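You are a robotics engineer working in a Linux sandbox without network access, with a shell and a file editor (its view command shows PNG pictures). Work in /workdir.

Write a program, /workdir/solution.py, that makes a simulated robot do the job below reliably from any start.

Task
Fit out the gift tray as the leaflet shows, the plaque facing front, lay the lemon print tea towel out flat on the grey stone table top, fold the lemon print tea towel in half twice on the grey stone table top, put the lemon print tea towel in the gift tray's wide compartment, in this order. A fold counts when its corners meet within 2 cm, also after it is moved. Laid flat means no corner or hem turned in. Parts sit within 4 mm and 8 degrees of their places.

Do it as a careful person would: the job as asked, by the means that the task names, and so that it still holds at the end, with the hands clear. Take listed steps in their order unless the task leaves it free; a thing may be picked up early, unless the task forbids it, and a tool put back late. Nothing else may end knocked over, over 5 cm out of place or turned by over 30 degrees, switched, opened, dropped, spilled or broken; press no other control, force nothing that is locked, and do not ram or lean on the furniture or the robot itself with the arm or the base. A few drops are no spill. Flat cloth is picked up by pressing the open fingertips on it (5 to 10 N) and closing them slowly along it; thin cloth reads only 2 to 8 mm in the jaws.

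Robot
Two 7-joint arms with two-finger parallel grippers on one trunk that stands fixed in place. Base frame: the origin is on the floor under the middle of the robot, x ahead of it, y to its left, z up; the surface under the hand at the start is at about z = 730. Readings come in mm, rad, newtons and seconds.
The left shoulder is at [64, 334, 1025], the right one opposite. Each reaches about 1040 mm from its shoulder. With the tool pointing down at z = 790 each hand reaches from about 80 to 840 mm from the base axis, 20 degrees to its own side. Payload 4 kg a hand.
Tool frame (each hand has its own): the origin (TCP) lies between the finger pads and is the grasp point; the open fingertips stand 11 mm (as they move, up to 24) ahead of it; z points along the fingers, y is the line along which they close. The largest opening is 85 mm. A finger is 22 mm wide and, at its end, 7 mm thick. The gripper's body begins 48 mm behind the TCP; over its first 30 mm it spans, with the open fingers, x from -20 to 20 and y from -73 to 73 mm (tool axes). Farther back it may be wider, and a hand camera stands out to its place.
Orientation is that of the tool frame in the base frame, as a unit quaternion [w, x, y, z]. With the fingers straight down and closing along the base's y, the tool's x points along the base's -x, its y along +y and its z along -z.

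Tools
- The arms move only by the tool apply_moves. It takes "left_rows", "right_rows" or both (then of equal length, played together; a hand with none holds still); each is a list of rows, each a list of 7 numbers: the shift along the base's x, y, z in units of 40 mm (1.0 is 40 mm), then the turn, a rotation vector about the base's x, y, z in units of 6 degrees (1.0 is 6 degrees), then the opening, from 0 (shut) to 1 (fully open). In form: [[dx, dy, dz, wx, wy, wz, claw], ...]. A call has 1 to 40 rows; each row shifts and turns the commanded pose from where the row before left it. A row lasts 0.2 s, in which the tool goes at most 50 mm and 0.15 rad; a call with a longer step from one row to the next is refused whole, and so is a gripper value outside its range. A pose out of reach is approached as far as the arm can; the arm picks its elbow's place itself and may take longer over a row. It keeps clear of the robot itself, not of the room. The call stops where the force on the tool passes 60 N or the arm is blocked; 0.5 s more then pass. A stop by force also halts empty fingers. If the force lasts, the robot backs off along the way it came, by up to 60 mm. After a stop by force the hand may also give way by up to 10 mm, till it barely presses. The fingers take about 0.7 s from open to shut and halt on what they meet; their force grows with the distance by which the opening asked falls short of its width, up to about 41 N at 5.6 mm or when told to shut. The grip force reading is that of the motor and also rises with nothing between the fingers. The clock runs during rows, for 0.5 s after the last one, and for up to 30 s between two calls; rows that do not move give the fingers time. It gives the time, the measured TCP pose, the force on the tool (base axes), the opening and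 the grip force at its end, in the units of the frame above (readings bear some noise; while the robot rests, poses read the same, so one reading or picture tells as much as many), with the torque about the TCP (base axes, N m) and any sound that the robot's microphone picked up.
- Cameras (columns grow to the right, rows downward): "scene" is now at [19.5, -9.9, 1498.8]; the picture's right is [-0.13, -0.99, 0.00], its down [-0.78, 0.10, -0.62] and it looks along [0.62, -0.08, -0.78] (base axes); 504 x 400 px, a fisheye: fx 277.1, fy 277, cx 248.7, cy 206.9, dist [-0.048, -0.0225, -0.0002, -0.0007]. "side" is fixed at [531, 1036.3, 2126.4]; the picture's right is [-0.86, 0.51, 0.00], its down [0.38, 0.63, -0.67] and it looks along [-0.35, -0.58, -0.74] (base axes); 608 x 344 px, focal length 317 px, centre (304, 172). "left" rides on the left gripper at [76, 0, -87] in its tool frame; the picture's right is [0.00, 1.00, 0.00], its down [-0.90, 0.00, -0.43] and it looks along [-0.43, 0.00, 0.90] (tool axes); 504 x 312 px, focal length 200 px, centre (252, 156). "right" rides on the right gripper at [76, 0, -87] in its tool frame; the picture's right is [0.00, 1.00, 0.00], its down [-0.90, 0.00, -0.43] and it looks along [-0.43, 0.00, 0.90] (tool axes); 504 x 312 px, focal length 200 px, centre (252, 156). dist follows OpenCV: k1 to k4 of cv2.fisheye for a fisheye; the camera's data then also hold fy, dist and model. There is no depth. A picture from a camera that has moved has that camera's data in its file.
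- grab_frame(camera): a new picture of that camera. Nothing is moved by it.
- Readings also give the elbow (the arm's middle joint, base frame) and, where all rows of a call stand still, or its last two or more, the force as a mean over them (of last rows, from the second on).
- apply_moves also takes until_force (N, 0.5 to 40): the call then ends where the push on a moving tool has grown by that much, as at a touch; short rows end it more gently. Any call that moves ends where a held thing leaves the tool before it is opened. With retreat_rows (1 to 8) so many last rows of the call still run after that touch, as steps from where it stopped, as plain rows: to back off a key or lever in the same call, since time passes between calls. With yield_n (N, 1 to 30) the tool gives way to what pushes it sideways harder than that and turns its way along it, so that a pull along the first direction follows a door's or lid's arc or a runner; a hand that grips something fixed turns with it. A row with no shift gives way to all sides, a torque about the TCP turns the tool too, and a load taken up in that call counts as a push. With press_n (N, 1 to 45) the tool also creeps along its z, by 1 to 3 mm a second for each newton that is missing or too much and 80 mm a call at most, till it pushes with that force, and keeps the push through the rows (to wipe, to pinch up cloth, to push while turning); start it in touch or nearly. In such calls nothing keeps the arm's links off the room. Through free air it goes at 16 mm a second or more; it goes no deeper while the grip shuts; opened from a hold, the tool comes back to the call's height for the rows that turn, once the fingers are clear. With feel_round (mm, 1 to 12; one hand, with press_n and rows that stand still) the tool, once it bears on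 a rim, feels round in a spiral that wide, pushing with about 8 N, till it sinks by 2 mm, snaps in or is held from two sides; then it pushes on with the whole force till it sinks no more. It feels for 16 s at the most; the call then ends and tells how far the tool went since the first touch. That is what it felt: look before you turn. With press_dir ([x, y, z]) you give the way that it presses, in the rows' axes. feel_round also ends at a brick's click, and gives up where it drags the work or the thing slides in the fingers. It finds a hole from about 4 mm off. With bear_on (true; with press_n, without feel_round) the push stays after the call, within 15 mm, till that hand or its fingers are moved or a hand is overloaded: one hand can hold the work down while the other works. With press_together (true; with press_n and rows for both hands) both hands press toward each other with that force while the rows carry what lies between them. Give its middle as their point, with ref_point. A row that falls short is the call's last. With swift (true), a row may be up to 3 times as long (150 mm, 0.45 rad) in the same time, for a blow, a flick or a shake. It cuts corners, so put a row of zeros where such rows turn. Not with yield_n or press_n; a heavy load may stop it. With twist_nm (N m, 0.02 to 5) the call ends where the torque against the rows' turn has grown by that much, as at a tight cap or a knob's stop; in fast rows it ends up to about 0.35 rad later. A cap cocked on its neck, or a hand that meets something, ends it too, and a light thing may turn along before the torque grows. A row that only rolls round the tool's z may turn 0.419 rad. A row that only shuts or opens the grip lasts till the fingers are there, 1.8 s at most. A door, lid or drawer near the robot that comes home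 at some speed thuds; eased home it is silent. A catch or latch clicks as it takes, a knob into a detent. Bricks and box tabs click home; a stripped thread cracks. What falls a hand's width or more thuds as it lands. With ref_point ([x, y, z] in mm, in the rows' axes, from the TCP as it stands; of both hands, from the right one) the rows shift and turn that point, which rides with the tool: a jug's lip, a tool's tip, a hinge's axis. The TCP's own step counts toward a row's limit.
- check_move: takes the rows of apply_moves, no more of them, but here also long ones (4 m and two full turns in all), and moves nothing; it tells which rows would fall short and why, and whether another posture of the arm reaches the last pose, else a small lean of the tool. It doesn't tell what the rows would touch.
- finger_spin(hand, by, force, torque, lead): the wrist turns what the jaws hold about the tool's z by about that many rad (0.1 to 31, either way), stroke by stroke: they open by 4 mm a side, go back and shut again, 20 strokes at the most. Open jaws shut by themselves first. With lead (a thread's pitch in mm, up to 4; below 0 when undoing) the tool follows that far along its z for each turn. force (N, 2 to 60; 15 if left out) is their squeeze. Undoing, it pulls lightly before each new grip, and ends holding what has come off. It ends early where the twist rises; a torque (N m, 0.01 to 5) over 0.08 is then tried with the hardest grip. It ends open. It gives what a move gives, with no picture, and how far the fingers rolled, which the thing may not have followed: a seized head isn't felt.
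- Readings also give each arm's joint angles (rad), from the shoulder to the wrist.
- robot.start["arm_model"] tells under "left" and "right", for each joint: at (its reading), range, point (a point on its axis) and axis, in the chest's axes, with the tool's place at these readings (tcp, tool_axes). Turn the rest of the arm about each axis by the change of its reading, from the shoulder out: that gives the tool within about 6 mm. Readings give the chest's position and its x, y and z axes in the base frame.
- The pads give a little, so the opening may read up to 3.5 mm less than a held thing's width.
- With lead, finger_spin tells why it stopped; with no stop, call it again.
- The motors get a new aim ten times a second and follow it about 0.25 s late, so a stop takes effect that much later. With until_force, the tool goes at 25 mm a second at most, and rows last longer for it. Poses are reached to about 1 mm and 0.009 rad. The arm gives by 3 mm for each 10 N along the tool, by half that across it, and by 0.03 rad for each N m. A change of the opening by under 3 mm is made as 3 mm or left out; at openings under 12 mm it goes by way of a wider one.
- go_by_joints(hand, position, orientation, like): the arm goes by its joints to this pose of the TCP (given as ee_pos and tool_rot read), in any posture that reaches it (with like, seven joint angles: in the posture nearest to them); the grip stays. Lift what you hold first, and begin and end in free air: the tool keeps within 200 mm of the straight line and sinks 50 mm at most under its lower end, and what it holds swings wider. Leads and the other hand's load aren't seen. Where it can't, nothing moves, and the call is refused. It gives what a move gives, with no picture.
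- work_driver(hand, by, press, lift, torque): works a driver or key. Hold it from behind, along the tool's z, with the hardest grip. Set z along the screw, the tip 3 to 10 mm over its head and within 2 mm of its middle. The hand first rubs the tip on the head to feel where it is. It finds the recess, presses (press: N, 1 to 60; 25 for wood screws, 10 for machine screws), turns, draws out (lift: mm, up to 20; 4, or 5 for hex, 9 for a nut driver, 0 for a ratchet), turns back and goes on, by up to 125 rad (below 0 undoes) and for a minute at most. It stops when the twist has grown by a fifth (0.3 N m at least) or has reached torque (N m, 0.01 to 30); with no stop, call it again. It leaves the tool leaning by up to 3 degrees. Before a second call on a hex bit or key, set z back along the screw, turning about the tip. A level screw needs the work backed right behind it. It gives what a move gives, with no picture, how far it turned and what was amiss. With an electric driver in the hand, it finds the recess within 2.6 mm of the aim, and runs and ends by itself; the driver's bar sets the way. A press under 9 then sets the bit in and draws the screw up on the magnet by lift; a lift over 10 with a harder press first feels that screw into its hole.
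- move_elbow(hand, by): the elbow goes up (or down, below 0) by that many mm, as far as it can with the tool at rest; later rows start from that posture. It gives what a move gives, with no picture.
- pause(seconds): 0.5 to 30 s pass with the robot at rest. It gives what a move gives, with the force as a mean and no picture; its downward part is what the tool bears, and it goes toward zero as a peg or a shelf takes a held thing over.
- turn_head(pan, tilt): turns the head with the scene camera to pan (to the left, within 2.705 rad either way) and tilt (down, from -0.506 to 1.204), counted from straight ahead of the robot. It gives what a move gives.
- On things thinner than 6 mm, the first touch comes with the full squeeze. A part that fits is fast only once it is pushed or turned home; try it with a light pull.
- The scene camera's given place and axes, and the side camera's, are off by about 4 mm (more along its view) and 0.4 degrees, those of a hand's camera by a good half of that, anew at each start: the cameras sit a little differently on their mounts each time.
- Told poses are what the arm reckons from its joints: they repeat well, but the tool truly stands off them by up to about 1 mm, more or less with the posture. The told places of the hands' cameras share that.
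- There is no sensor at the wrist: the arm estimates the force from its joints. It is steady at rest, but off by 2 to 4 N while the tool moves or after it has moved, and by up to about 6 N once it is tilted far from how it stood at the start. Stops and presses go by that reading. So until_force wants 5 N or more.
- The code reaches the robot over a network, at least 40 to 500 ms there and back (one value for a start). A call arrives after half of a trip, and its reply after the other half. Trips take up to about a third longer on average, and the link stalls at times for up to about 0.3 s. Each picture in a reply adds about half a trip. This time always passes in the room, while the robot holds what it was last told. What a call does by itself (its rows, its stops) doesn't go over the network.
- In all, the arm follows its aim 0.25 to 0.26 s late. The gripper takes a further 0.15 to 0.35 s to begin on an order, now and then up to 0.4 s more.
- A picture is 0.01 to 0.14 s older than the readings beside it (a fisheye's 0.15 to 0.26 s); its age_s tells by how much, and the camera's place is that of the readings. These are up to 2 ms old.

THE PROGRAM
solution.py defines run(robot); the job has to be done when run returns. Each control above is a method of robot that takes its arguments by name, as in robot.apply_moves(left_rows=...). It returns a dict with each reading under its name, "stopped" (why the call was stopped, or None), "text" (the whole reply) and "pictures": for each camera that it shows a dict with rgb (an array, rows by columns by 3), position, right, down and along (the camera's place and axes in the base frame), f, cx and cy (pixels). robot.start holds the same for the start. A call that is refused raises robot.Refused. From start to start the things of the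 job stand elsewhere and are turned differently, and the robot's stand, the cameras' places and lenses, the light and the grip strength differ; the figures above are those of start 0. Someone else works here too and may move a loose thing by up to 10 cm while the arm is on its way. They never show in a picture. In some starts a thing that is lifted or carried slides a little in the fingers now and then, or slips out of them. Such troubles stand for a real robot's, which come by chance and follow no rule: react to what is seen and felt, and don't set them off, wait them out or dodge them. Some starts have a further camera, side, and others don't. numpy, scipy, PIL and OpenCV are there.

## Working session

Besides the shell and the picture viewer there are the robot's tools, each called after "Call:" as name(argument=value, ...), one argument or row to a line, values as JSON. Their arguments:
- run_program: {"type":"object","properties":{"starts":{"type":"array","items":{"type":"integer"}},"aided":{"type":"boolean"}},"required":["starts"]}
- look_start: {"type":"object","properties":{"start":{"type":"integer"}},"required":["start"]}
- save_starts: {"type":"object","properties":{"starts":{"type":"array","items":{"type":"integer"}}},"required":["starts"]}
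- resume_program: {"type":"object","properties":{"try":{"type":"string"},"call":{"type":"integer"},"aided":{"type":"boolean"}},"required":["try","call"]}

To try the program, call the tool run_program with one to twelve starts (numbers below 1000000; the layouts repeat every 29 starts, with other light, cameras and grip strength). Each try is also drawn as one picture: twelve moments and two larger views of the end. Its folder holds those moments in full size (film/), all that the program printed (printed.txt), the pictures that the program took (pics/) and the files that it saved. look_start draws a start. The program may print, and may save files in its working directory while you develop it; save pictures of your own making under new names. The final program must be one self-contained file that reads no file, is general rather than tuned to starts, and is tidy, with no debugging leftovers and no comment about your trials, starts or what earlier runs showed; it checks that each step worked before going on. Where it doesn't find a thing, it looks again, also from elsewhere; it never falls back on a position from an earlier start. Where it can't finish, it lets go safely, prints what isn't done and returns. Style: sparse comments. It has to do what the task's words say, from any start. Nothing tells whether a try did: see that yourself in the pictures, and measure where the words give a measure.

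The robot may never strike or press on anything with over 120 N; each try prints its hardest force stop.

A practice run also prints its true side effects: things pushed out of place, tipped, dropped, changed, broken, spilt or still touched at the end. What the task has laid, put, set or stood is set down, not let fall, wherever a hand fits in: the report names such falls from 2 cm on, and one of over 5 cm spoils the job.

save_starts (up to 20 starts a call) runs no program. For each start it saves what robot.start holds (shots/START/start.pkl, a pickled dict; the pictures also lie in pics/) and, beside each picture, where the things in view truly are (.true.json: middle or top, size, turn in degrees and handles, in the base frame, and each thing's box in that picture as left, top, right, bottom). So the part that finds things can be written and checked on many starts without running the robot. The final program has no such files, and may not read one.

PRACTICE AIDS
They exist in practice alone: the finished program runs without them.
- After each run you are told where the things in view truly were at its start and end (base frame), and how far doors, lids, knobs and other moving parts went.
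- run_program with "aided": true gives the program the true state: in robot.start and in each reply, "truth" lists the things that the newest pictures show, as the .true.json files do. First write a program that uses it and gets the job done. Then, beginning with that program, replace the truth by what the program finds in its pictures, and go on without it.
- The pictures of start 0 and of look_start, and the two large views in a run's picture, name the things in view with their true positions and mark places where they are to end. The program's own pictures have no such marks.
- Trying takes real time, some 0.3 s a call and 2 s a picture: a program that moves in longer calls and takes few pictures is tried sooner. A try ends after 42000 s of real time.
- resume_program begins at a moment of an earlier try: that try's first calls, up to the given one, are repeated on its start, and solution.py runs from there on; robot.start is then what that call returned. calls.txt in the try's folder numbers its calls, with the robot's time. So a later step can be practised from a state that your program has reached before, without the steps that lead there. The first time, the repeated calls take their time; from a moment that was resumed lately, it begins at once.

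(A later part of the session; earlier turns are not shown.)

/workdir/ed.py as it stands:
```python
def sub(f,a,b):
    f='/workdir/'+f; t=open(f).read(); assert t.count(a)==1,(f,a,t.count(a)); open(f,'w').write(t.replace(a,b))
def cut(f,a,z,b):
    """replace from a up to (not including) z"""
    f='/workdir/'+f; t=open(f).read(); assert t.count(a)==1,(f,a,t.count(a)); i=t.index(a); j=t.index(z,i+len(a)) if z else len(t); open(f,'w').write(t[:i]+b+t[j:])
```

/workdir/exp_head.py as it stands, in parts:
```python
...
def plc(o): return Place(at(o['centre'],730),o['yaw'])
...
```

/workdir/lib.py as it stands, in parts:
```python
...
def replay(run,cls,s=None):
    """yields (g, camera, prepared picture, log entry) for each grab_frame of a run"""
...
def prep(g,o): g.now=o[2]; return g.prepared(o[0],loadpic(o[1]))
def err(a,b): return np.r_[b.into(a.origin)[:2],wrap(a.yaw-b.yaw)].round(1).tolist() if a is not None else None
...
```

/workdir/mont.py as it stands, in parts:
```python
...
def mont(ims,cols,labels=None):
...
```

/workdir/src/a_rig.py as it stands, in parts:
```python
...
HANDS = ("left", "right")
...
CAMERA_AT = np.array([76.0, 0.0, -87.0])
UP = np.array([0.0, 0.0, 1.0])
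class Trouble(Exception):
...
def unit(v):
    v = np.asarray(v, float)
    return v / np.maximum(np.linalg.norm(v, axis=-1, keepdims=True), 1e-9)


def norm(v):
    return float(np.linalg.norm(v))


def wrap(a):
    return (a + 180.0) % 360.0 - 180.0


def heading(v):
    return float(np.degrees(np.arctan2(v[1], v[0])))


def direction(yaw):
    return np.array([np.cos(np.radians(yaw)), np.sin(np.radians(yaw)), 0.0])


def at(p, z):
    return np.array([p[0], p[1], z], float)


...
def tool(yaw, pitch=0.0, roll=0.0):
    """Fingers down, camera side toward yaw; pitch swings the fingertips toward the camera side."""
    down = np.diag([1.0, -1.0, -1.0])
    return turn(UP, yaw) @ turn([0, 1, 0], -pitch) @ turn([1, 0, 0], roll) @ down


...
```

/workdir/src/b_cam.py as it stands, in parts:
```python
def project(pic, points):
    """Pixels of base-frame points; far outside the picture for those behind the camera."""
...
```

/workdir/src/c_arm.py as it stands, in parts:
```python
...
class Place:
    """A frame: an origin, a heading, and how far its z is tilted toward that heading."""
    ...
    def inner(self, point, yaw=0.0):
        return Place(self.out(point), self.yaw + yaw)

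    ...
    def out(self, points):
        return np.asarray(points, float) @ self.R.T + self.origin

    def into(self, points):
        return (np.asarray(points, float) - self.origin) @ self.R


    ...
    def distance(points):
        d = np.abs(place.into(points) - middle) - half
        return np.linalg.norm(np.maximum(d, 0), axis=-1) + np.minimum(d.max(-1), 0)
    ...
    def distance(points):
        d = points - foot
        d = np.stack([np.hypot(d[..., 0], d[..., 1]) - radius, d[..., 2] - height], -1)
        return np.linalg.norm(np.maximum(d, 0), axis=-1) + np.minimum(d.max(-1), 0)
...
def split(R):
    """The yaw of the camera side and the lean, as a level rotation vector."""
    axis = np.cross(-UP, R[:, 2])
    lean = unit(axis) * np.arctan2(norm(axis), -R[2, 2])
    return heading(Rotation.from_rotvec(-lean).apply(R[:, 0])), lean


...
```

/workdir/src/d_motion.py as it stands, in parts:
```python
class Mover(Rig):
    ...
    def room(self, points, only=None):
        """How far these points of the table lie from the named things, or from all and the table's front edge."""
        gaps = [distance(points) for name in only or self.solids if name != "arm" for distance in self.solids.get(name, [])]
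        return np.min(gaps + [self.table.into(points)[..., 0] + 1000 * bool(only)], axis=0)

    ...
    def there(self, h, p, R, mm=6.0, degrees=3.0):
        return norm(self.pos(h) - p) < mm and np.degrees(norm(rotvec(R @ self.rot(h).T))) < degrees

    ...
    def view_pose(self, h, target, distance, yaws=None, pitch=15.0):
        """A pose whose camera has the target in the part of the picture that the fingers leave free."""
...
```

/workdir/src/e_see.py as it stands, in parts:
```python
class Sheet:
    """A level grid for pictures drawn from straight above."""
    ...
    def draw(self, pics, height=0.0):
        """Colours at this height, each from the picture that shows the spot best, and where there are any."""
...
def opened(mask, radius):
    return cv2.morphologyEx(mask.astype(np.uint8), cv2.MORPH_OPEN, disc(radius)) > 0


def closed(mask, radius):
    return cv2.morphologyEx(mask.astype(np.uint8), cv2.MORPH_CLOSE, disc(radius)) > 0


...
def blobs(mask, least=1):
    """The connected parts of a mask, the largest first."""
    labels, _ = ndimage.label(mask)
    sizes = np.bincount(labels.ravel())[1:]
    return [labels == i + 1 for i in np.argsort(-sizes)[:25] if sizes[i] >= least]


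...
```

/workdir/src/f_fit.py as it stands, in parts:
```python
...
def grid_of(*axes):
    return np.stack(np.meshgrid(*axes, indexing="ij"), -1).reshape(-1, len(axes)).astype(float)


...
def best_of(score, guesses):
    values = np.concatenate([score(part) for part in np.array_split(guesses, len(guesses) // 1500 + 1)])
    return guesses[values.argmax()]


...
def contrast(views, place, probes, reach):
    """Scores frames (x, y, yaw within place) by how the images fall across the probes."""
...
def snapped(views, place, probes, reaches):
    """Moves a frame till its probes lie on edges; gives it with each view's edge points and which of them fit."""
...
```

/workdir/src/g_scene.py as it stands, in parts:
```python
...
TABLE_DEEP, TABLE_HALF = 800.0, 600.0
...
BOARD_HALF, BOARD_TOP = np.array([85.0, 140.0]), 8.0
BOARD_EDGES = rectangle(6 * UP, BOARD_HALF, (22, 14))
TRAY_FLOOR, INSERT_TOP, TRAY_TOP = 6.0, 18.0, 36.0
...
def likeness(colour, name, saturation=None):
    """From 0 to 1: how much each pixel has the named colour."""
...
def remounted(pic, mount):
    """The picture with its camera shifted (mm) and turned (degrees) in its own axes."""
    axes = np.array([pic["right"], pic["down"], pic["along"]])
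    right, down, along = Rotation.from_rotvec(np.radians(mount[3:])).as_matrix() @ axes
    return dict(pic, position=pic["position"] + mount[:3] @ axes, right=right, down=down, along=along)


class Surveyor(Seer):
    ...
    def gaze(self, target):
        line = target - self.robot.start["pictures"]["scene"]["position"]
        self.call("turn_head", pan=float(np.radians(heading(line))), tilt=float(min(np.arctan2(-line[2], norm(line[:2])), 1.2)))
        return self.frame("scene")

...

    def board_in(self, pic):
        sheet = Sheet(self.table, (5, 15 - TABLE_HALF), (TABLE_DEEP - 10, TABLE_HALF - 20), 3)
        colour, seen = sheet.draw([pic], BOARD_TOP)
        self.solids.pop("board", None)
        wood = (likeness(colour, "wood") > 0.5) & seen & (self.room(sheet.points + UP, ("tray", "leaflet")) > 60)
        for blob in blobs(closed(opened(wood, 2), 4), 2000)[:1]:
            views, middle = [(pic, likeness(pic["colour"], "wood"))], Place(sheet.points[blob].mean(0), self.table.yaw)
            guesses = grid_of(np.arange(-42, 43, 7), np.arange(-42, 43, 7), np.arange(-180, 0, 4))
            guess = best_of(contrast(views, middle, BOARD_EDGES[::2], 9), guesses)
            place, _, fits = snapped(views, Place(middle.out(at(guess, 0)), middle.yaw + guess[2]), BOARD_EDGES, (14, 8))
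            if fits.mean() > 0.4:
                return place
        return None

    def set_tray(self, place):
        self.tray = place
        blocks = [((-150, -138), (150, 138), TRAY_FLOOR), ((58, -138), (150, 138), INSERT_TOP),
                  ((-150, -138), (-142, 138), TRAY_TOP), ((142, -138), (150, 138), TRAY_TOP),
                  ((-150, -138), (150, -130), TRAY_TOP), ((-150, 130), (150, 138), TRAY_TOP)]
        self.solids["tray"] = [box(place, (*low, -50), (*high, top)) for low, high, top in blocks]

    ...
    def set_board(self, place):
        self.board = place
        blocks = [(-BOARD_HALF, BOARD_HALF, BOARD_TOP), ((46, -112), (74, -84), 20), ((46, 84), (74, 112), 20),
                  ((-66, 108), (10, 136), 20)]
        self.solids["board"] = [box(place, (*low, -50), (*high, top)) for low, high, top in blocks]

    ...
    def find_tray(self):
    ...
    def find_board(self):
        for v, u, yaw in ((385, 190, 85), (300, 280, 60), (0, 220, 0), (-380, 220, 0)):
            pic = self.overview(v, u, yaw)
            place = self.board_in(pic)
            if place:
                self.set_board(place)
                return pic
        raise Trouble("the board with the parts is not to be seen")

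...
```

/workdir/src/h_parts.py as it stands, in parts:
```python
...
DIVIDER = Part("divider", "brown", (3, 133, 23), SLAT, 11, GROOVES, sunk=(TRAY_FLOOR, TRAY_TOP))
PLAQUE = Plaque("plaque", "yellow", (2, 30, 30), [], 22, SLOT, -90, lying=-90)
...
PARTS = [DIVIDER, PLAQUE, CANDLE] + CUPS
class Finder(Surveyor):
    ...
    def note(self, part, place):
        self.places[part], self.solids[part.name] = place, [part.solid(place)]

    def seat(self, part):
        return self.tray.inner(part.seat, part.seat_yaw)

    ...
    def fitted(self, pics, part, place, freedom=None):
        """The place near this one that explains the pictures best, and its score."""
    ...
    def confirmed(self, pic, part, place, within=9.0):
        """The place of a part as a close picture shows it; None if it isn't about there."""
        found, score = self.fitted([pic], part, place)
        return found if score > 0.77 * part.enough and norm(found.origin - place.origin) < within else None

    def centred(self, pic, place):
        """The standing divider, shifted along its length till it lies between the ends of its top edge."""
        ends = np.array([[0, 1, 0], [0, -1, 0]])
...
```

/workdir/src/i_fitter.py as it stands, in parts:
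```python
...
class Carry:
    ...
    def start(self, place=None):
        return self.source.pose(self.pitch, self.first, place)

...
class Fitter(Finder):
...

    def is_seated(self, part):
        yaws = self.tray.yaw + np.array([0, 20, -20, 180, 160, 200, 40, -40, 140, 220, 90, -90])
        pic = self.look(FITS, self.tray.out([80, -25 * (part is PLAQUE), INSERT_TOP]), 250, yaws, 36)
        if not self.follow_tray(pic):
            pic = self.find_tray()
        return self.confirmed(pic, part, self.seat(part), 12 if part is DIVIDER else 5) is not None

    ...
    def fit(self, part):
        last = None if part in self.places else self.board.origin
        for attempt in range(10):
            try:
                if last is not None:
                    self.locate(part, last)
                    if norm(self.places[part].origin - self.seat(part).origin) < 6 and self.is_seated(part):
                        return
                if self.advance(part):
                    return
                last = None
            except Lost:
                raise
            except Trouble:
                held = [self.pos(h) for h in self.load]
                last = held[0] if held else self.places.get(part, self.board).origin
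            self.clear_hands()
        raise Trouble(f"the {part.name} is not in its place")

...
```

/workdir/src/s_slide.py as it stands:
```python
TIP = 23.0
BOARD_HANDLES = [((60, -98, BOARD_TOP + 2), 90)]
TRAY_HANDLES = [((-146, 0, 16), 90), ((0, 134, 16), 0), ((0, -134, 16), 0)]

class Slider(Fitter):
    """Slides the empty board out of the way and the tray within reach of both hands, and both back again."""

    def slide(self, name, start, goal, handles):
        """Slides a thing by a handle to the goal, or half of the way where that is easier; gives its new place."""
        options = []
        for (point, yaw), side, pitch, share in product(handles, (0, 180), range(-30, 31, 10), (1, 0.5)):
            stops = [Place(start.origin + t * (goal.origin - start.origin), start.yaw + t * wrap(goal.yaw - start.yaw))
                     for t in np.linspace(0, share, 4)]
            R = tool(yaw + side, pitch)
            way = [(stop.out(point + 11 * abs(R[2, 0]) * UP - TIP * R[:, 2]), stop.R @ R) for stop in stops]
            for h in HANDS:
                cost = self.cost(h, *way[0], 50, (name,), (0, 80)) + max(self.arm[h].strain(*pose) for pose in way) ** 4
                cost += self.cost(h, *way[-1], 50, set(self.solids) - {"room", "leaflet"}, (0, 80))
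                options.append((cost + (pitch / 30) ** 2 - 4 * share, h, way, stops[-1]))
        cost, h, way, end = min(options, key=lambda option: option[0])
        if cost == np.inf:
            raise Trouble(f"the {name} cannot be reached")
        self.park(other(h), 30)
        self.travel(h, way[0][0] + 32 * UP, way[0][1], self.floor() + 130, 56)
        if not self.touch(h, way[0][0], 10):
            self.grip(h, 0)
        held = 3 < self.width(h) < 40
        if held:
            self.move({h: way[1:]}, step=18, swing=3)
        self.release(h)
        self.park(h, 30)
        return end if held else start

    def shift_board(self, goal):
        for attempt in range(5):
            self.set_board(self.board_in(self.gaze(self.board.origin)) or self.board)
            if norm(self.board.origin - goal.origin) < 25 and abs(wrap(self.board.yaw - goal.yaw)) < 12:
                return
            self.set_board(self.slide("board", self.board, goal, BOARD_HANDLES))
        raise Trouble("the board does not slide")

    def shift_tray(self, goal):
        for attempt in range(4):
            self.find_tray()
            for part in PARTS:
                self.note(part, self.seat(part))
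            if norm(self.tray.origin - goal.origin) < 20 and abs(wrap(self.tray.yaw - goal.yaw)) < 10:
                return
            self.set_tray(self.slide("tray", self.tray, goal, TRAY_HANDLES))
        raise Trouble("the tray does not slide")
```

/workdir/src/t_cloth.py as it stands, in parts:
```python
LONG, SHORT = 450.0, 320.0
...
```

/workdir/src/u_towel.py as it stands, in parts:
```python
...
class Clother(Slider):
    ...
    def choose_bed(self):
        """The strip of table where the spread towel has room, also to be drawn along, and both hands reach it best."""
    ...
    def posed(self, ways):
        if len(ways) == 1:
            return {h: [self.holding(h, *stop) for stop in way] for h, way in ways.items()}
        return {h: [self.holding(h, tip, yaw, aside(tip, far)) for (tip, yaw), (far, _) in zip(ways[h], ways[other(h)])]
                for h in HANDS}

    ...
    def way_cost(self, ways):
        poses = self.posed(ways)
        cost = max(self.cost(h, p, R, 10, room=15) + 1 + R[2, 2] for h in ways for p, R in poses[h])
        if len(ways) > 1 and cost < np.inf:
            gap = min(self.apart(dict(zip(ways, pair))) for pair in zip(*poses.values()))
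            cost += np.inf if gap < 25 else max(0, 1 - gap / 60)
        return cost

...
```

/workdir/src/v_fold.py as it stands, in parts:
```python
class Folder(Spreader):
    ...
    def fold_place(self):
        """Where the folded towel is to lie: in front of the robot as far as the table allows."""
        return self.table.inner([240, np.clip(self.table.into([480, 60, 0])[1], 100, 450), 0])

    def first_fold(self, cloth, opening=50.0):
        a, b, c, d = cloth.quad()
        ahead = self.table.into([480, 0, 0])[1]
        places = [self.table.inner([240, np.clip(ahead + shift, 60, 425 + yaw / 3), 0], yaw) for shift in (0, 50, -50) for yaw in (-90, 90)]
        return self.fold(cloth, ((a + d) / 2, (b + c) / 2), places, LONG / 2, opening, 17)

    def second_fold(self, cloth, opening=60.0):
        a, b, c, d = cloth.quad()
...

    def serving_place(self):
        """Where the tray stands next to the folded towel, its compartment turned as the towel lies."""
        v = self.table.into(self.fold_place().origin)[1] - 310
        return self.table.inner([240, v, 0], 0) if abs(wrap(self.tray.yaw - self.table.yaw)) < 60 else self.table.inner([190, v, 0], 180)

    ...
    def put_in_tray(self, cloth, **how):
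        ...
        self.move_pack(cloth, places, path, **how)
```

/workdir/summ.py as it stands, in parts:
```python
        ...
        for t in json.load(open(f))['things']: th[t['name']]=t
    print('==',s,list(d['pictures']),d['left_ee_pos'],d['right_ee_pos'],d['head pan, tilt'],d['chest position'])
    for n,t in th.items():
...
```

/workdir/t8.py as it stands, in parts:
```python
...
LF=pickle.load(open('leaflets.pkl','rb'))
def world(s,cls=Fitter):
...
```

View /workdir/v/a.png

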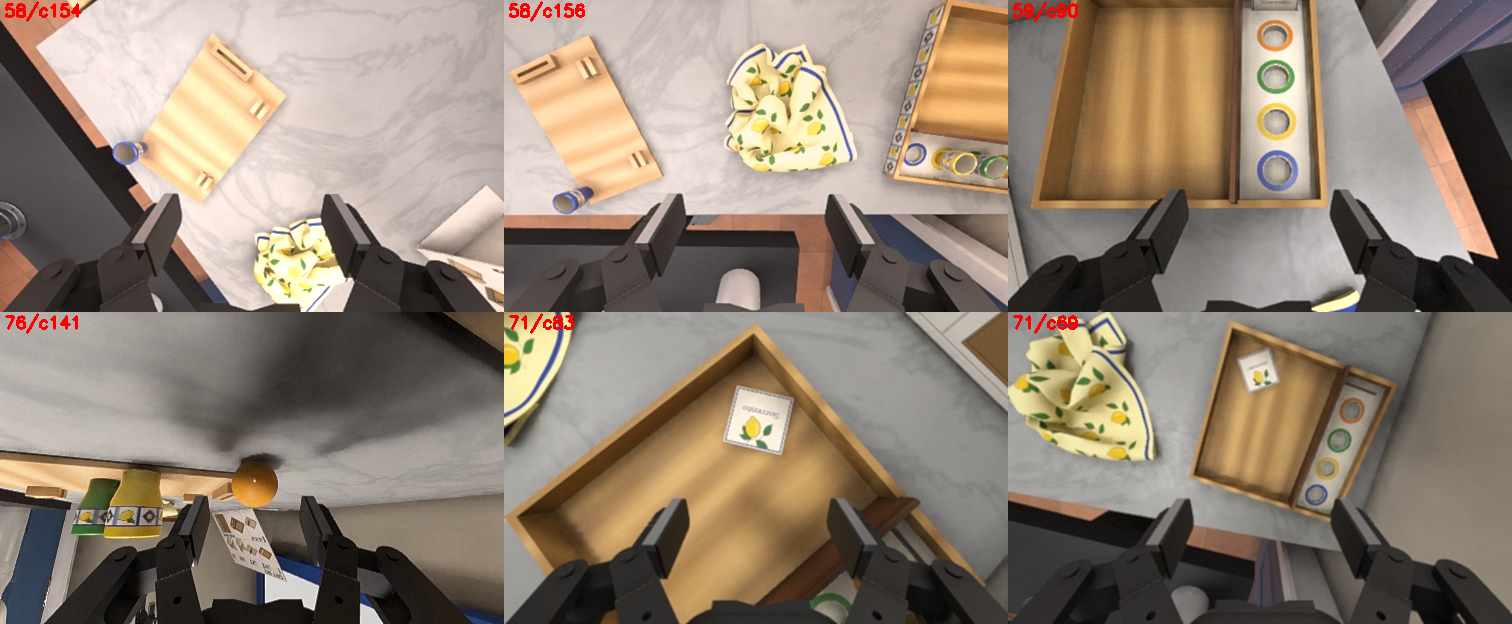

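```bash
cd /workdir && python - <<'E'
from ed import *
cut('src/g_scene.py','    def board_in(self, pic):','    def set_tray','''    def board_in(self, pic):
        sheet = Sheet(self.table, (5, 15 - TABLE_HALF), (TABLE_DEEP - 10, TABLE_HALF - 20), 3)
        colour, seen = sheet.draw([pic], BOARD_TOP)
        seen &= self.room(sheet.points + UP, ("tray", "leaflet")) > 60
        for saturation in (0.25, 0.15):
            for blob in blobs(closed(opened((likeness(colour, "wood", saturation) > 0.5) & seen, 2), 4), 2000)[:1]:
                views, middle = [(pic, likeness(pic["colour"], "wood", saturation))], Place(sheet.points[blob].mean(0), self.table.yaw)
                guesses = grid_of(np.arange(-42, 43, 7), np.arange(-42, 43, 7), np.arange(-180, 0, 4))
                guess = best_of(contrast(views, middle, BOARD_EDGES[::2], 9), guesses)
                place, _, fits = snapped(views, Place(middle.out(at(guess, 0)), middle.yaw + guess[2]), BOARD_EDGES, (14, 8))
                if fits.mean() > 0.4:
                    return place
        return None

''')
sub('src/g_scene.py','''            place = self.board_in(pic)
            if place:
                self.set_board(place)
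                return pic
''','''            place = self.board_in(pic) or self.board
            if place:
                self.set_board(place)
                return pic
''')
sub('src/i_fitter.py','self.tray.out([80, -25 * (part is PLAQUE), INSERT_TOP]), 250, yaws, 36)','self.tray.out([80, 25 * (part is PLAQUE), INSERT_TOP]), 250, yaws, 36)')
sub('src/h_parts.py','''        found, score = self.fitted([pic], part, place)
        return found if''','''        found, score = self.fitted([pic], part, place)
        ray = unit(place.origin - pic["position"])
        if ray[2] > -0.35:
            found.origin += at(ray * (ray @ (place.origin - found.origin)), 0)
        return found if''')
sub('src/h_parts.py',"""as a close picture shows it; None if it isn't about there.""","""as a close picture shows it, None if it isn't about there; a level view tells no distance.""")
E
cat > t17.py <<'E'
from t8 import *
g0,F=replay('022_start58',Fitter); g=world(0); prep(g,[o for o in F if o[0]=='right'][0])
for o in F:
    if o[0]=='right' and norm(g.table.into(o[2]['right_ee_pos'])-[190,300,330])<200 and o[2]['time']<350: print(err(g.board_in(prep(g,o)),g.board),end=' ')
print()
for s in range(29):
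    g=world(s); g.note(DIVIDER,g.seat(DIVIDER)); g.note(PLAQUE,g.seat(PLAQUE)); out=[]
    for y in (-25,25,50):
        p,R=g.view_pose('right',g.tray.out([80,y,INSERT_TOP]),250,g.tray.yaw+np.array([0,20,-20,180,160,200,40,-40,140,220,90,-90]),36)
        pic=dict(position=p+R@CAMERA_AT,right=R@[0,1,0],down=R@[-.9,0,-.43],along=R@[-.43,0,.9],f=215,cx=252,cy=156); pl=g.seat(PLAQUE)
        out+=[round(unit(pl.into(pic['position']))[0],2),int(project(pic,pl.out([2,0,30]))[1]),int(project(pic,g.tray.out([100,-98,18]))[1])]
    print(s,*out,end=' | ')
E
python t17.py; cat runs/022_start59/pics/*_right.json | grep -o '"f": [0-9.]*' | head -1
```

```text
[5.8, -0.3, -0.0] [1.4, -3.8, 0.2] [5.4, -0.5, 0.1] [5.5, -0.6, 0.1] [5.5, -0.7, 0.1] [5.5, -0.6, 0.0] None None 
0 0.53 103 122 0.56 13 160 0.41 79 166 | 1 0.75 -42 169 0.67 -1 217 0.39 42 132 | 2 0.5 62 88 0.35 62 88 0.26 62 88 | 3 0.5 62 88 0.35 62 88 0.26 62 88 | 4 0.5 62 88 0.35 62 88 0.26 62 88 | 5 0.5 62 88 0.35 62 88 0.26 62 88 | 6 0.5 62 88 0.35 62 88 0.26 62 88 | 7 0.5 62 88 0.35 62 88 0.39 42 132 | 8 0.5 62 88 0.35 62 88 0.26 62 88 | 9 0.59 18 110 0.47 34 125 0.39 42 132 | 10 0.59 18 110 0.47 34 125 0.39 42 132 | 11 0.5 62 88 0.35 62 88 0.26 62 88 | 12 0.59 18 110 0.35 62 88 0.26 62 88 | 13 0.5 62 88 0.35 62 88 0.26 62 88 | 14 0.41 112 70 0.35 62 88 0.26 62 88 | 15 0.5 62 88 0.35 62 88 0.26 62 88 | 16 0.59 18 110 0.56 13 160 0.49 27 175 | 17 0.5 62 88 0.35 62 88 0.26 62 88 | 18 0.5 62 88 0.35 62 88 0.26 62 88 | 19 0.5 62 88 0.35 62 88 0.26 62 88 | 20 0.41 112 70 0.35 62 88 0.26 62 88 | 21 0.52 74 87 0.36 74 87 0.27 74 87 | 22 0.5 62 88 0.35 62 88 0.26 62 88 | 23 0.5 62 88 0.35 62 88 0.26 62 88 | 24 0.5 62 88 0.35 62 88 0.26 62 88 | 25 0.5 62 88 0.35 62 88 0.26 62 88 | 26 0.5 62 88 0.35 62 88 0.26 62 88 | 27 0.5 62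 88 0.35 62 88 0.26 62 88 | 28 0.5 62 88 0.35 62 88 0.26 62 88 | "f": 200.2
```

```bash
cd /workdir && python - <<'E'
from ed import *
sub('src/i_fitter.py','self.tray.out([80, 25 * (part is PLAQUE), INSERT_TOP])','self.tray.out([80, -15 * (part is PLAQUE), INSERT_TOP])')
sub('src/i_fitter.py','''                    if norm(self.places[part].origin - self.seat(part).origin) < 6 and self.is_seated(part):
                        return
''','''                    if self.is_near_seat(part, 6, 20) and (self.is_seated(part) or self.is_near_seat(part, 4, 8)):
                        return
''')
sub('src/i_fitter.py','''    def is_seated(self, part):''','''    def is_near_seat(self, part, mm, degrees):
        place = self.places[part]
        return norm(place.origin - self.seat(part).origin) < mm and min(place.tilt, 180 - place.tilt * (part is DIVIDER)) < degrees

    def is_seated(self, part):''')
E
sed -n '/^class Seer/,$p' src/e_see.py; cat > t17.py <<'E'
from t8 import *
g0,F=replay('022_start58',Fitter); g=world(0); prep(g,[o for o in F if o[0]=='right'][0])
for o in F:
    if o[0]=='right' and norm(g.table.into(o[2]['right_ee_pos'])-[190,300,330])<200 and o[2]['time']<350:
        pic=prep(g,o); hsv=cv2.cvtColor(pic['colour'],cv2.COLOR_RGB2HSV); r=[]
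        for pts in (g.board.out(grid_of(range(-70,71,10),range(-120,121,10),[8])),g.table.out(grid_of(range(380,480,10),range(200,500,10),[0]))):
            uv=project(pic,pts).astype(int).clip(0,[503,311]); r+=[np.percentile(hsv[uv[:,1],uv[:,0],:2],[20,50,80],axis=0).T.round(2).tolist()]
        print(*[np.round(x,2).tolist() for x in r])
E
python t17.py | sed -n '1p;6,8p'
```

```text
class Seer(Mover):
    """Adds to each picture its colours relative to the table's grey, and what the arms leave free."""

    def __init__(self, robot):
        super().__init__(robot)
        self.grey = {}

    def prepared(self, camera, pic):
        pic = dict(pic)
        for key in ("position", "right", "down", "along"):
            pic[key] = np.array(pic[key], float)
        points, radii = [], []
        for h in HANDS:
            (p, R), hand = self.pose(h), hand_balls(self.width(h))
            hand = hand[(hand[:, 2] > -90) | (h != camera)]
            points.append(hand[:, :3] @ R.T + p)
            radii.append(hand[:, 3] + (2 if h == camera else 8))
            if h != camera:
                joints = [p - HAND_LENGTH * R[:, 2], self.now[h + "_elbow"], self.arm[h].shoulder]
                points += [np.linspace(a, b, 12) for a, b in zip(joints, joints[1:])]
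                radii.append(np.full(24, 58.0))
        pic["free"] = free_of(pic, np.vstack(points), np.concatenate(radii))
        spots = on_level(pic, pixels(pic)[::3, ::3], self.floor())
        bare = (box(self.table, (20, -570, -5), (600, 570, 5))(spots) < 0) & (self.room(spots + UP) > 20)
        rgb = pic["rgb"][::3, ::3][bare & (pic["free"][::3, ::3] > 0)]
        if camera not in self.grey:
            self.grey[camera] = grey_of(rgb)
        colour = rgb / self.grey[camera]
        grey = colour[np.ptp(colour, axis=1) < 0.07 * colour[:, 1], 1]
        level = np.median(grey) if len(grey) > 500 else 1.0
        pic["colour"] = (pic["rgb"] / self.grey[camera] / level).astype(np.float32)
        return pic

    def frame(self, camera):
        return self.prepared(camera, super().frame(camera))
[[31.28, 33.53, 43.23], [0.27, 0.35, 0.4]] [[214.6, 235.51, 270.1], [0.01, 0.01, 0.01]]
[[32.15, 33.83, 37.98], [0.28, 0.34, 0.38]] [[200.31, 236.61, 276.96], [0.01, 0.01, 0.01]]
[[35.83, 44.22, 61.35], [0.2, 0.28, 0.34]] [[213.42, 240.04, 267.1], [0.0, 0.01, 0.01]]
[[41.7, 51.45, 70.11], [0.17, 0.23, 0.29]] [[210.72, 225.52, 253.1], [0.01, 0.01, 0.02]]
```

```bash
cd /workdir && python - <<'E'
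from ed import *
cut('src/s_slide.py','class Slider(Fitter):','        cost, h, way, end = min(options','''def straight(start, goal, point):
    return [Place(start.origin + t * (goal.origin - start.origin), start.yaw + t * wrap(goal.yaw - start.yaw))
            for t in np.linspace(0, 1, 5)]


def trailing(start, goal, point):
    """Places through which a thing held at a point follows like a trailer, so that it hardly twists the jaws."""
    axle = -at(point, 0) * (115 / norm(point[:2])) ** 2
    yaws = start.yaw + wrap(goal.yaw - start.yaw) * np.clip(np.linspace(-0.5, 1.5, 13), 0, 1)
    ways = np.array([direction(yaw + heading(point)) for yaw in (yaws[1:] + yaws[:-1]) / 2])
    need = goal.out(axle) - start.out(axle)
    lengths = ways @ np.linalg.solve(ways.T @ ways + 0.4 * np.eye(3), need)
    rest = need - lengths @ ways
    steps = lengths[:, None] * ways + unit(rest) * min(norm(rest), 15 + abs(lengths).sum() / 5) / len(ways)
    axles = start.out(axle) + np.cumsum([0 * need, *steps], 0)
    return [Place(p, yaw).inner(-axle) for p, yaw in zip(axles, yaws)]


def amiss(a, b):
    """How far two places differ; below 1 they count as the same."""
    return np.hypot(norm(a.origin - b.origin) / 28, wrap(a.yaw - b.yaw) / 13)


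class Slider(Fitter):
    """Slides the empty board out of the way and the tray within reach of both hands, and both back again."""

    def slide(self, name, start, goal, handles, course):
        """Slides a thing by a handle to the goal, or half of the way where that is easier; gives its new place."""
        options, others = [], set(self.solids) - {"room", "leaflet"}
        for (point, yaw), share in product(handles, (1, 2)):
            stops = course(start, goal, point)
            stops = stops[:len(stops) // share + 1]
            left = 6 * amiss(stops[-1], goal) / amiss(start, goal)
            left += sum(norm(a.origin - b.origin) for a, b in zip(stops, stops[1:])) / 100
            for side, pitch, h in product((0, 180), range(-30, 31, 10), HANDS):
                R = tool(yaw + side, pitch)
                way = [(stop.out(point + 11 * abs(R[2, 0]) * UP - TIP * R[:, 2]), stop.R @ R) for stop in stops]
                cost = self.cost(h, *way[0], 50, (name,), (0, 80)) + self.cost(h, *way[-1], 50, others, (0, 80))
                cost += max(self.cost(h, *pose, 10, others) for pose in way) if cost < np.inf else 0
                options.append((cost + left + (pitch / 30) ** 2, h, way, stops[-1]))
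''')
cut('src/s_slide.py','    def shift_board',None,'''    def shift_board(self, goal):
        for attempt in range(6):
            self.set_board(self.board_in(self.gaze(self.board.origin)) or self.board)
            if amiss(self.board, goal) < 1:
                return
            self.set_board(self.slide("board", self.board, goal, BOARD_HANDLES, straight))
        raise Trouble("the board does not slide to its place")

    def shift_tray(self, goal):
        for attempt in range(6):
            self.find_tray()
            for part in PARTS:
                self.note(part, self.seat(part))
            if amiss(self.tray, goal) < 1 + attempt / 8:
                return
            self.set_tray(self.slide("tray", self.tray, goal, TRAY_HANDLES, trailing))
        raise Trouble("the tray does not slide to its place")
''')
E
cat > t16.py <<'E'
exec(open('t15.py').read().split('for s in range(29)')[0])
ims=[]
class H(G):
    def move(s,goals,**k): s.way=goals
for s in range(29):
    g=world(s,H); g.log=[]; home=g.tray; g.set_board(g.table.inner([625,380,0],-90))
    im=np.full((170,300,3),255,np.uint8); px=lambda p:np.round((np.array([600,600])-g.table.into(p)[...,1::-1])/4).astype(np.int32)
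    poly=lambda pl,a,b,c:cv2.polylines(im,[px(pl.out([[a,b,0],[a,-b,0],[-a,-b,0],[-a,b,0]]))],True,c)
    cv2.line(im,(0,150),(300,150),0); poly(g.fold_place(),80,112,(0,160,0)); s in LF and poly(plc(LF[s]),210,96,(0,0,0)); txt=''
    for goal,col in ((g.serving_place(),(255,0,0)),(home,(0,0,255))):
        for k in range(3):
            for p in PARTS: g.note(p,g.seat(p))
            if amiss(g.tray,goal)<1: break
            e=g.slide('tray',g.tray,goal,TRAY_HANDLES,trailing); (h,way),=g.way.items(); txt+=g.log[-1].replace(' ','')
            rel=Place(way[-1][0],0,R=way[-1][1]); 
            for p,R in way[::-2]: poly(Place(p+R@rel.into(e.origin),0,R=R@rel.R.T@e.R),150,138,tuple(min(c+170,255) for c in col))
            cv2.polylines(im,[px(np.array([p for p,R in way]))],False,col); g.set_tray(e)
        txt+='/'
    poly(home,150,138,0); cv2.putText(im,f'{s} {txt}',(2,166),0,.38,0); ims.append(im)
cv2.imwrite('v/a.png',mont(ims,6,['']*29))
E
time python t16.py
```

```text
<string>:5: RuntimeWarning: invalid value encountered in arccos

real	0m23.428s
user	0m23.404s
sys	0m0.074s
```

View /workdir/v/a.png

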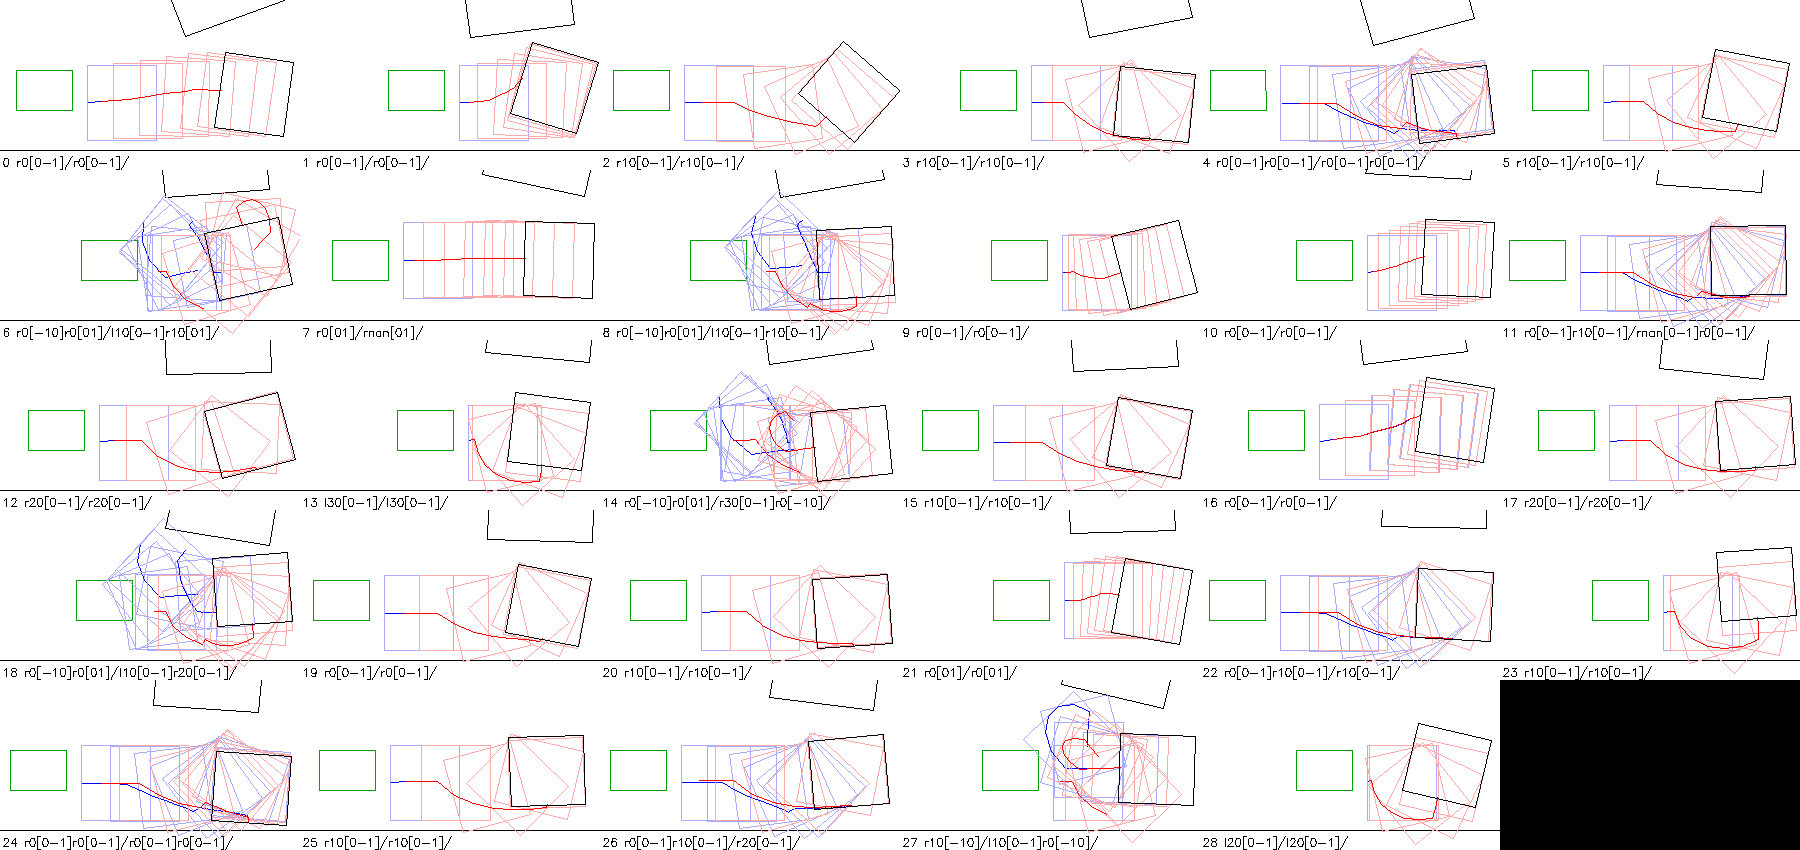

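```bash
cd /workdir && python - <<'E'
from ed import *
sub('src/s_slide.py','''            for side, pitch, h in product((0, 180), range(-30, 31, 10), HANDS):''','''            if name == "tray" and not self.sweeps_clear(stops, goal):
                continue
            for side, pitch, h in product((0, 180), range(-40, 41, 10), HANDS):''')
sub('src/s_slide.py','''    def slide(self, name,''','''    def sweeps_clear(self, stops, goal):
        """Tells whether the tray stays off the leaflet and the wall, and off what lies to the left of its way."""
        corners = np.array([stop.out(grid_of((-150, 0, 150), (-138, 0, 138), (3,))) for stop in stops + [goal]])
        gaps, reach = self.room(corners, ("room", "leaflet")).min(1), self.table.into(corners)[..., 1].max(1)
        return gaps.min() > min(gaps[0], gaps[-1], 15) - 8 and reach.max() < max(reach[0], reach[-1]) + 35

    def slide(self, name,''')
sub('src/s_slide.py','options, others = [], set','options, others = [(np.inf,) * 4], set')
sub('src/v_fold.py','self.table.inner([190, v, 0], 180)','self.table.inner([215, v, 0], 188)')
E
time python t16.py 2>&1 | tail -3
```

```text
    e=g.slide('tray',g.tray,goal,TRAY_HANDLES,trailing); (h,way),=g.way.items(); txt+=g.log[-1].replace(' ','')
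  File "<string>", line 1456, in slide
lib.Trouble: the tray cannot be reached
real	0m2.179s
user	0m2.345s
sys	0m0.031s
```

View /workdir/v/a.png

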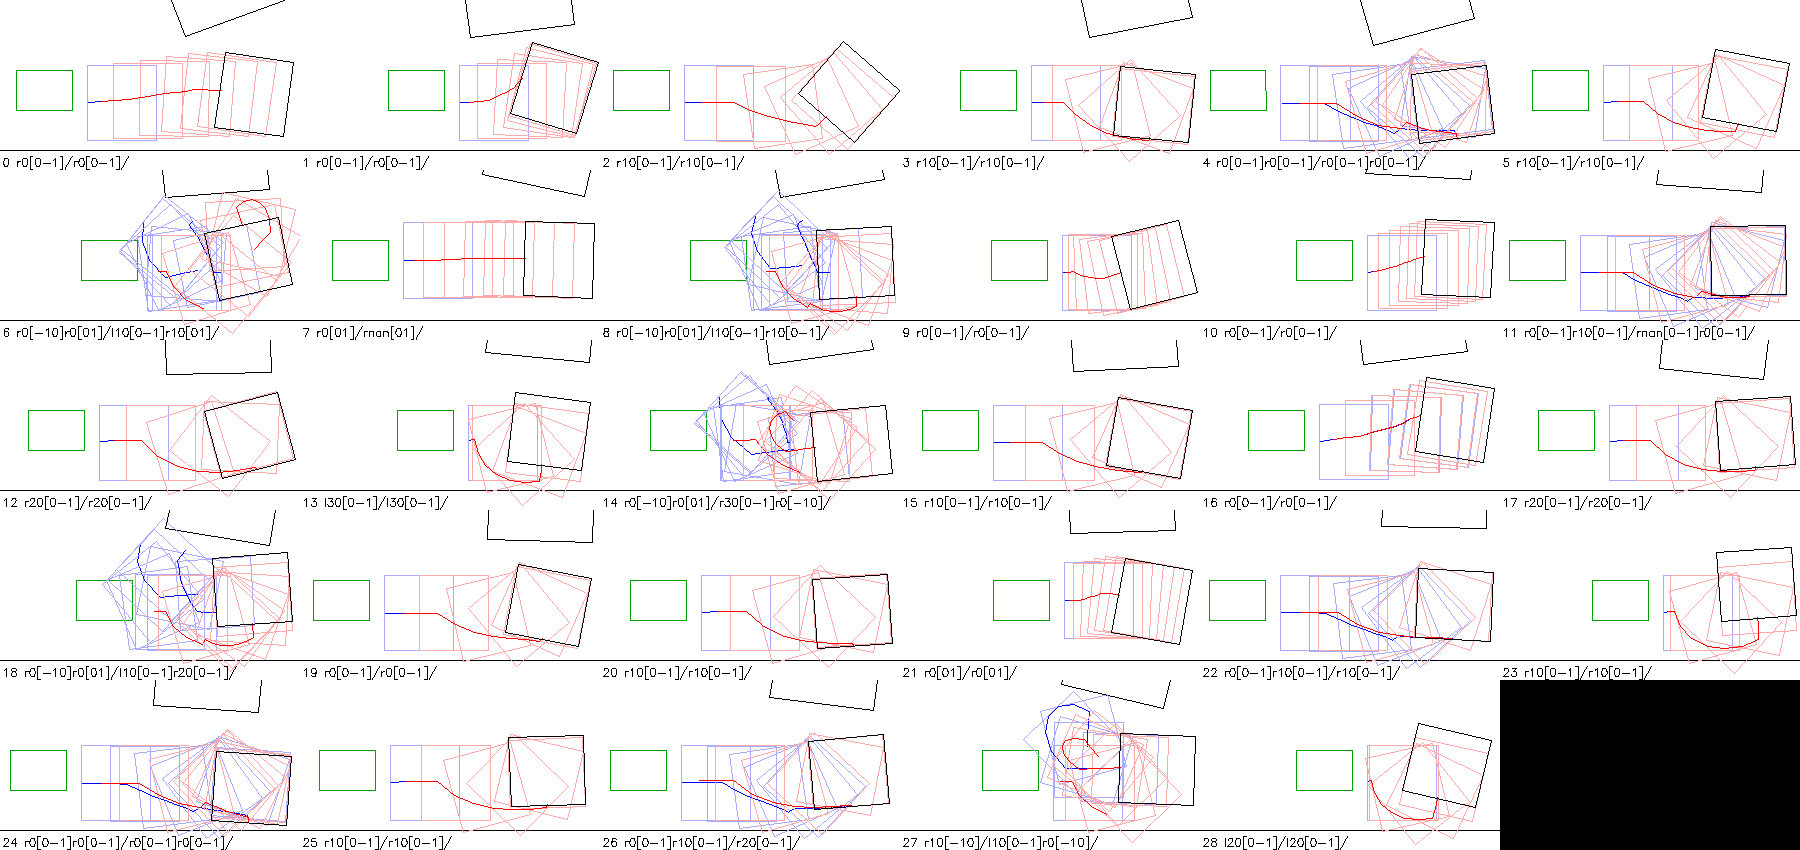

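```bash
cd /workdir && python - <<'E'
from ed import *
cut('src/s_slide.py','def straight(','def amiss','''def straight(start, goal, point):
    yield [Place(start.origin + t * (goal.origin - start.origin), start.yaw + t * wrap(goal.yaw - start.yaw))
           for t in np.linspace(0, 1, 5)]


def trailing(start, goal, point):
    """Courses on which a thing held at a point follows like a trailer, so that it hardly twists the jaws."""
    axle = -at(point, 0) * (115 / norm(point[:2])) ** 2
    need = goal.out(axle) - start.out(axle)
    for delay in (0, 0.5, 1):
        yaws = start.yaw + wrap(goal.yaw - start.yaw) * np.clip(np.linspace(0, 2, 13) - delay, 0, 1)
        ways = np.array([direction(yaw + heading(point)) for yaw in (yaws[1:] + yaws[:-1]) / 2])
        lengths = ways @ np.linalg.solve(ways.T @ ways + 0.5 * np.eye(3), need)
        rest = need - lengths @ ways
        steps = lengths[:, None] * ways + unit(rest) * min(norm(rest), 15 + abs(lengths).sum() / 5) / len(ways)
        yield [Place(p, yaw).inner(-axle) for p, yaw in zip(np.cumsum([start.out(axle), *steps], 0), yaws)]


''')
cut('src/s_slide.py','    def sweeps_clear','        cost, h, way, end = min(options','''    def course_cost(self, name, stops, goal):
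        """Small for a short course to the goal that keeps the tray off the leaflet, the wall and what lies to its left."""
        cost = 6 * amiss(stops[-1], goal) / amiss(stops[0], goal) + sum(norm(a.origin - b.origin) for a, b in zip(stops, stops[1:])) / 200
        if name == "tray":
            corners = np.array([stop.out(grid_of((-150, 0, 150), (-138, 0, 138), (3,))) for stop in stops + [goal]])
            gaps, reach = self.room(corners, ("room", "leaflet")).min(1), self.table.into(corners)[..., 1].max(1)
            cost += max(min(gaps[0], gaps[-1], 15) - gaps.min(), reach.max() - max(reach[0], reach[-1]) - 25, 0) / 2
        return cost

    def slide(self, name, start, goal, handles, courses):
        """Slides a thing by a handle to the goal, or half of the way where that is easier; gives its new place."""
        options, others = [], set(self.solids) - {"room", "leaflet"}
        for (point, yaw), share in product(handles, (1, 2)):
            for stops in (course[:len(course) // share + 1] for course in courses(start, goal, point)):
                base = self.course_cost(name, stops, goal)
                for side, pitch, h in product((0, 180), range(-40, 41, 10), HANDS):
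                    R = tool(yaw + side, pitch)
                    way = [(stop.out(point + 11 * abs(R[2, 0]) * UP - TIP * R[:, 2]), stop.R @ R) for stop in stops]
                    cost = base + (pitch / 30) ** 2
                    if all(cost < option[0] for option in options):
                        cost += self.cost(h, *way[0], 50, (name,), (0, 80)) + self.cost(h, *way[-1], 50, others, (0, 80))
                        options.append((cost + max(self.cost(h, *pose, 10, others) for pose in way), h, way, stops[-1]))
''')
E
cat > t15.py <<'E'
from t8 import *
import sys
lean=lambda R:np.degrees(np.arccos(-.99999*R[2,2]))
class G(Folder):
    def park(s,*a): pass
    def travel(s,h,p,R,*a): s.log.append('%s%.0f'%(h[0],lean(R)))
    def touch(s,*a): return False
    def grip(s,*a,**k): pass
    def move(s,*a,**k): pass
    def width(s,h): return 6
    def release(s,h): pass
    def pinch(s,poses,*a,**k): return 6
    def carry(s,ways,*a):
        po=s.posed(ways); s.log.append('c%.1f/%.0f'%(s.way_cost(ways),max(lean(R) for h in po for p,R in po[h])))
    def let_go(s,*a): pass
    def find_tray(s): pass
    def course_cost(s,n,stops,goal):
        stops[-1].info=(min(s.room(st.out(grid_of((-150,0,150),(-138,0,138),(3,))),('room','leaflet')).min() for st in stops),min(s.fold_place().into(st.out(grid_of((-150,150),(-138,138),(3,))))[:,1].max()*-1-112 for st in stops)); return super().course_cost(n,stops,goal)
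    def slide(s,n,*a):
        e=super().slide(n,*a)
        if n=='tray' and min(e.info)<20: s.log.append('(%d,%d)'%e.info)
        return e
class C:
    def __init__(s,pl,a,b): s.q=pl.out(np.array([[-a,-b,0],[a,-b,0],[a,b,0],[-a,b,0]])/2)
    def quad(s): return s.q
    def rim(s,p,i): return p
for s in range(29):
    g=world(s,G); g.log=[]
    try:
        for p in PARTS: g.note(p,g.seat(p))
        home=g.board; goal=g.table.inner([625,g.table.into(home.origin)[1],0],-90); [g.set_board(g.slide('board',g.board,goal,BOARD_HANDLES,straight)) for k in range(3) if norm(g.board.origin-goal.origin)>1]; g.choose_bed()
        if len(sys.argv)>1: g.first_fold(C(g.bed,SHORT,LONG)); g.second_fold(C(g.fold_place(),SHORT,LONG/2))
        home=g.tray; g.log.append('T'); g.shift_tray(g.serving_place()); g.put_in_tray(C(g.fold_place(),SHORT/2,LONG/2)); g.shift_tray(home)
    except Trouble as e: g.log.append(str(e))
    print(s,*g.log,end=' | ')
E
time python t15.py
```

```text
0 r10 T r0 c2.0/0 r0 | 1 l10 T r0 (9,40) c2.0/0 r0 (9,40) | 2 r0 T r0 (1,40) c2.0/0 r0 (1,40) | 3 l10 T r0 (19,40) c2.0/0 r0 (19,40) | 4 l30 T r20 (15,40) c2.0/0 r20 (15,40) | 5 r10 T r0 c2.0/0 r0 | 6 l0 T r10 c2.0/0 r10 | 7 r10 T r0 c2.1/4 r0 | 8 l10 l10 T r0 c2.0/0 r0 | 9 l0 T r0 (13,40) c2.0/0 r0 (13,40) | 10 l0 T r0 c2.0/0 r0 | 11 r0 T r20 c2.3/4 r20 | 12 l20 T r20 c2.0/0 r20 | 13 l10 l0 T r10 c2.0/0 r10 | 14 l10 T r10 c2.0/0 r10 | 15 r10 T r0 c2.0/0 r0 | 16 l10 T r0 c2.0/0 r0 | 17 r10 T r10 (19,40) c2.0/0 r10 (19,40) | 18 l0 T r0 c2.0/0 r0 | 19 l20 T r0 c2.0/0 r0 | 20 r10 T r10 c2.0/0 r10 | 21 l10 l10 T r0 c2.0/2 r0 | 22 r10 T r10 c2.0/0 r10 | 23 l0 T r0 (17,40) c2.0/0 r0 (17,40) | 24 l20 T r10 c2.0/0 r10 | 25 l20 T r10 c2.0/0 r10 | 26 r0 T r20 c2.0/0 r20 | 27 l0 T r0 (19,40) c2.0/0 r0 (19,40) | 28 l10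 l10 T l20 c2.0/0 l20 | 
real	0m50.248s
user	0m50.078s
sys	0m0.061s
```

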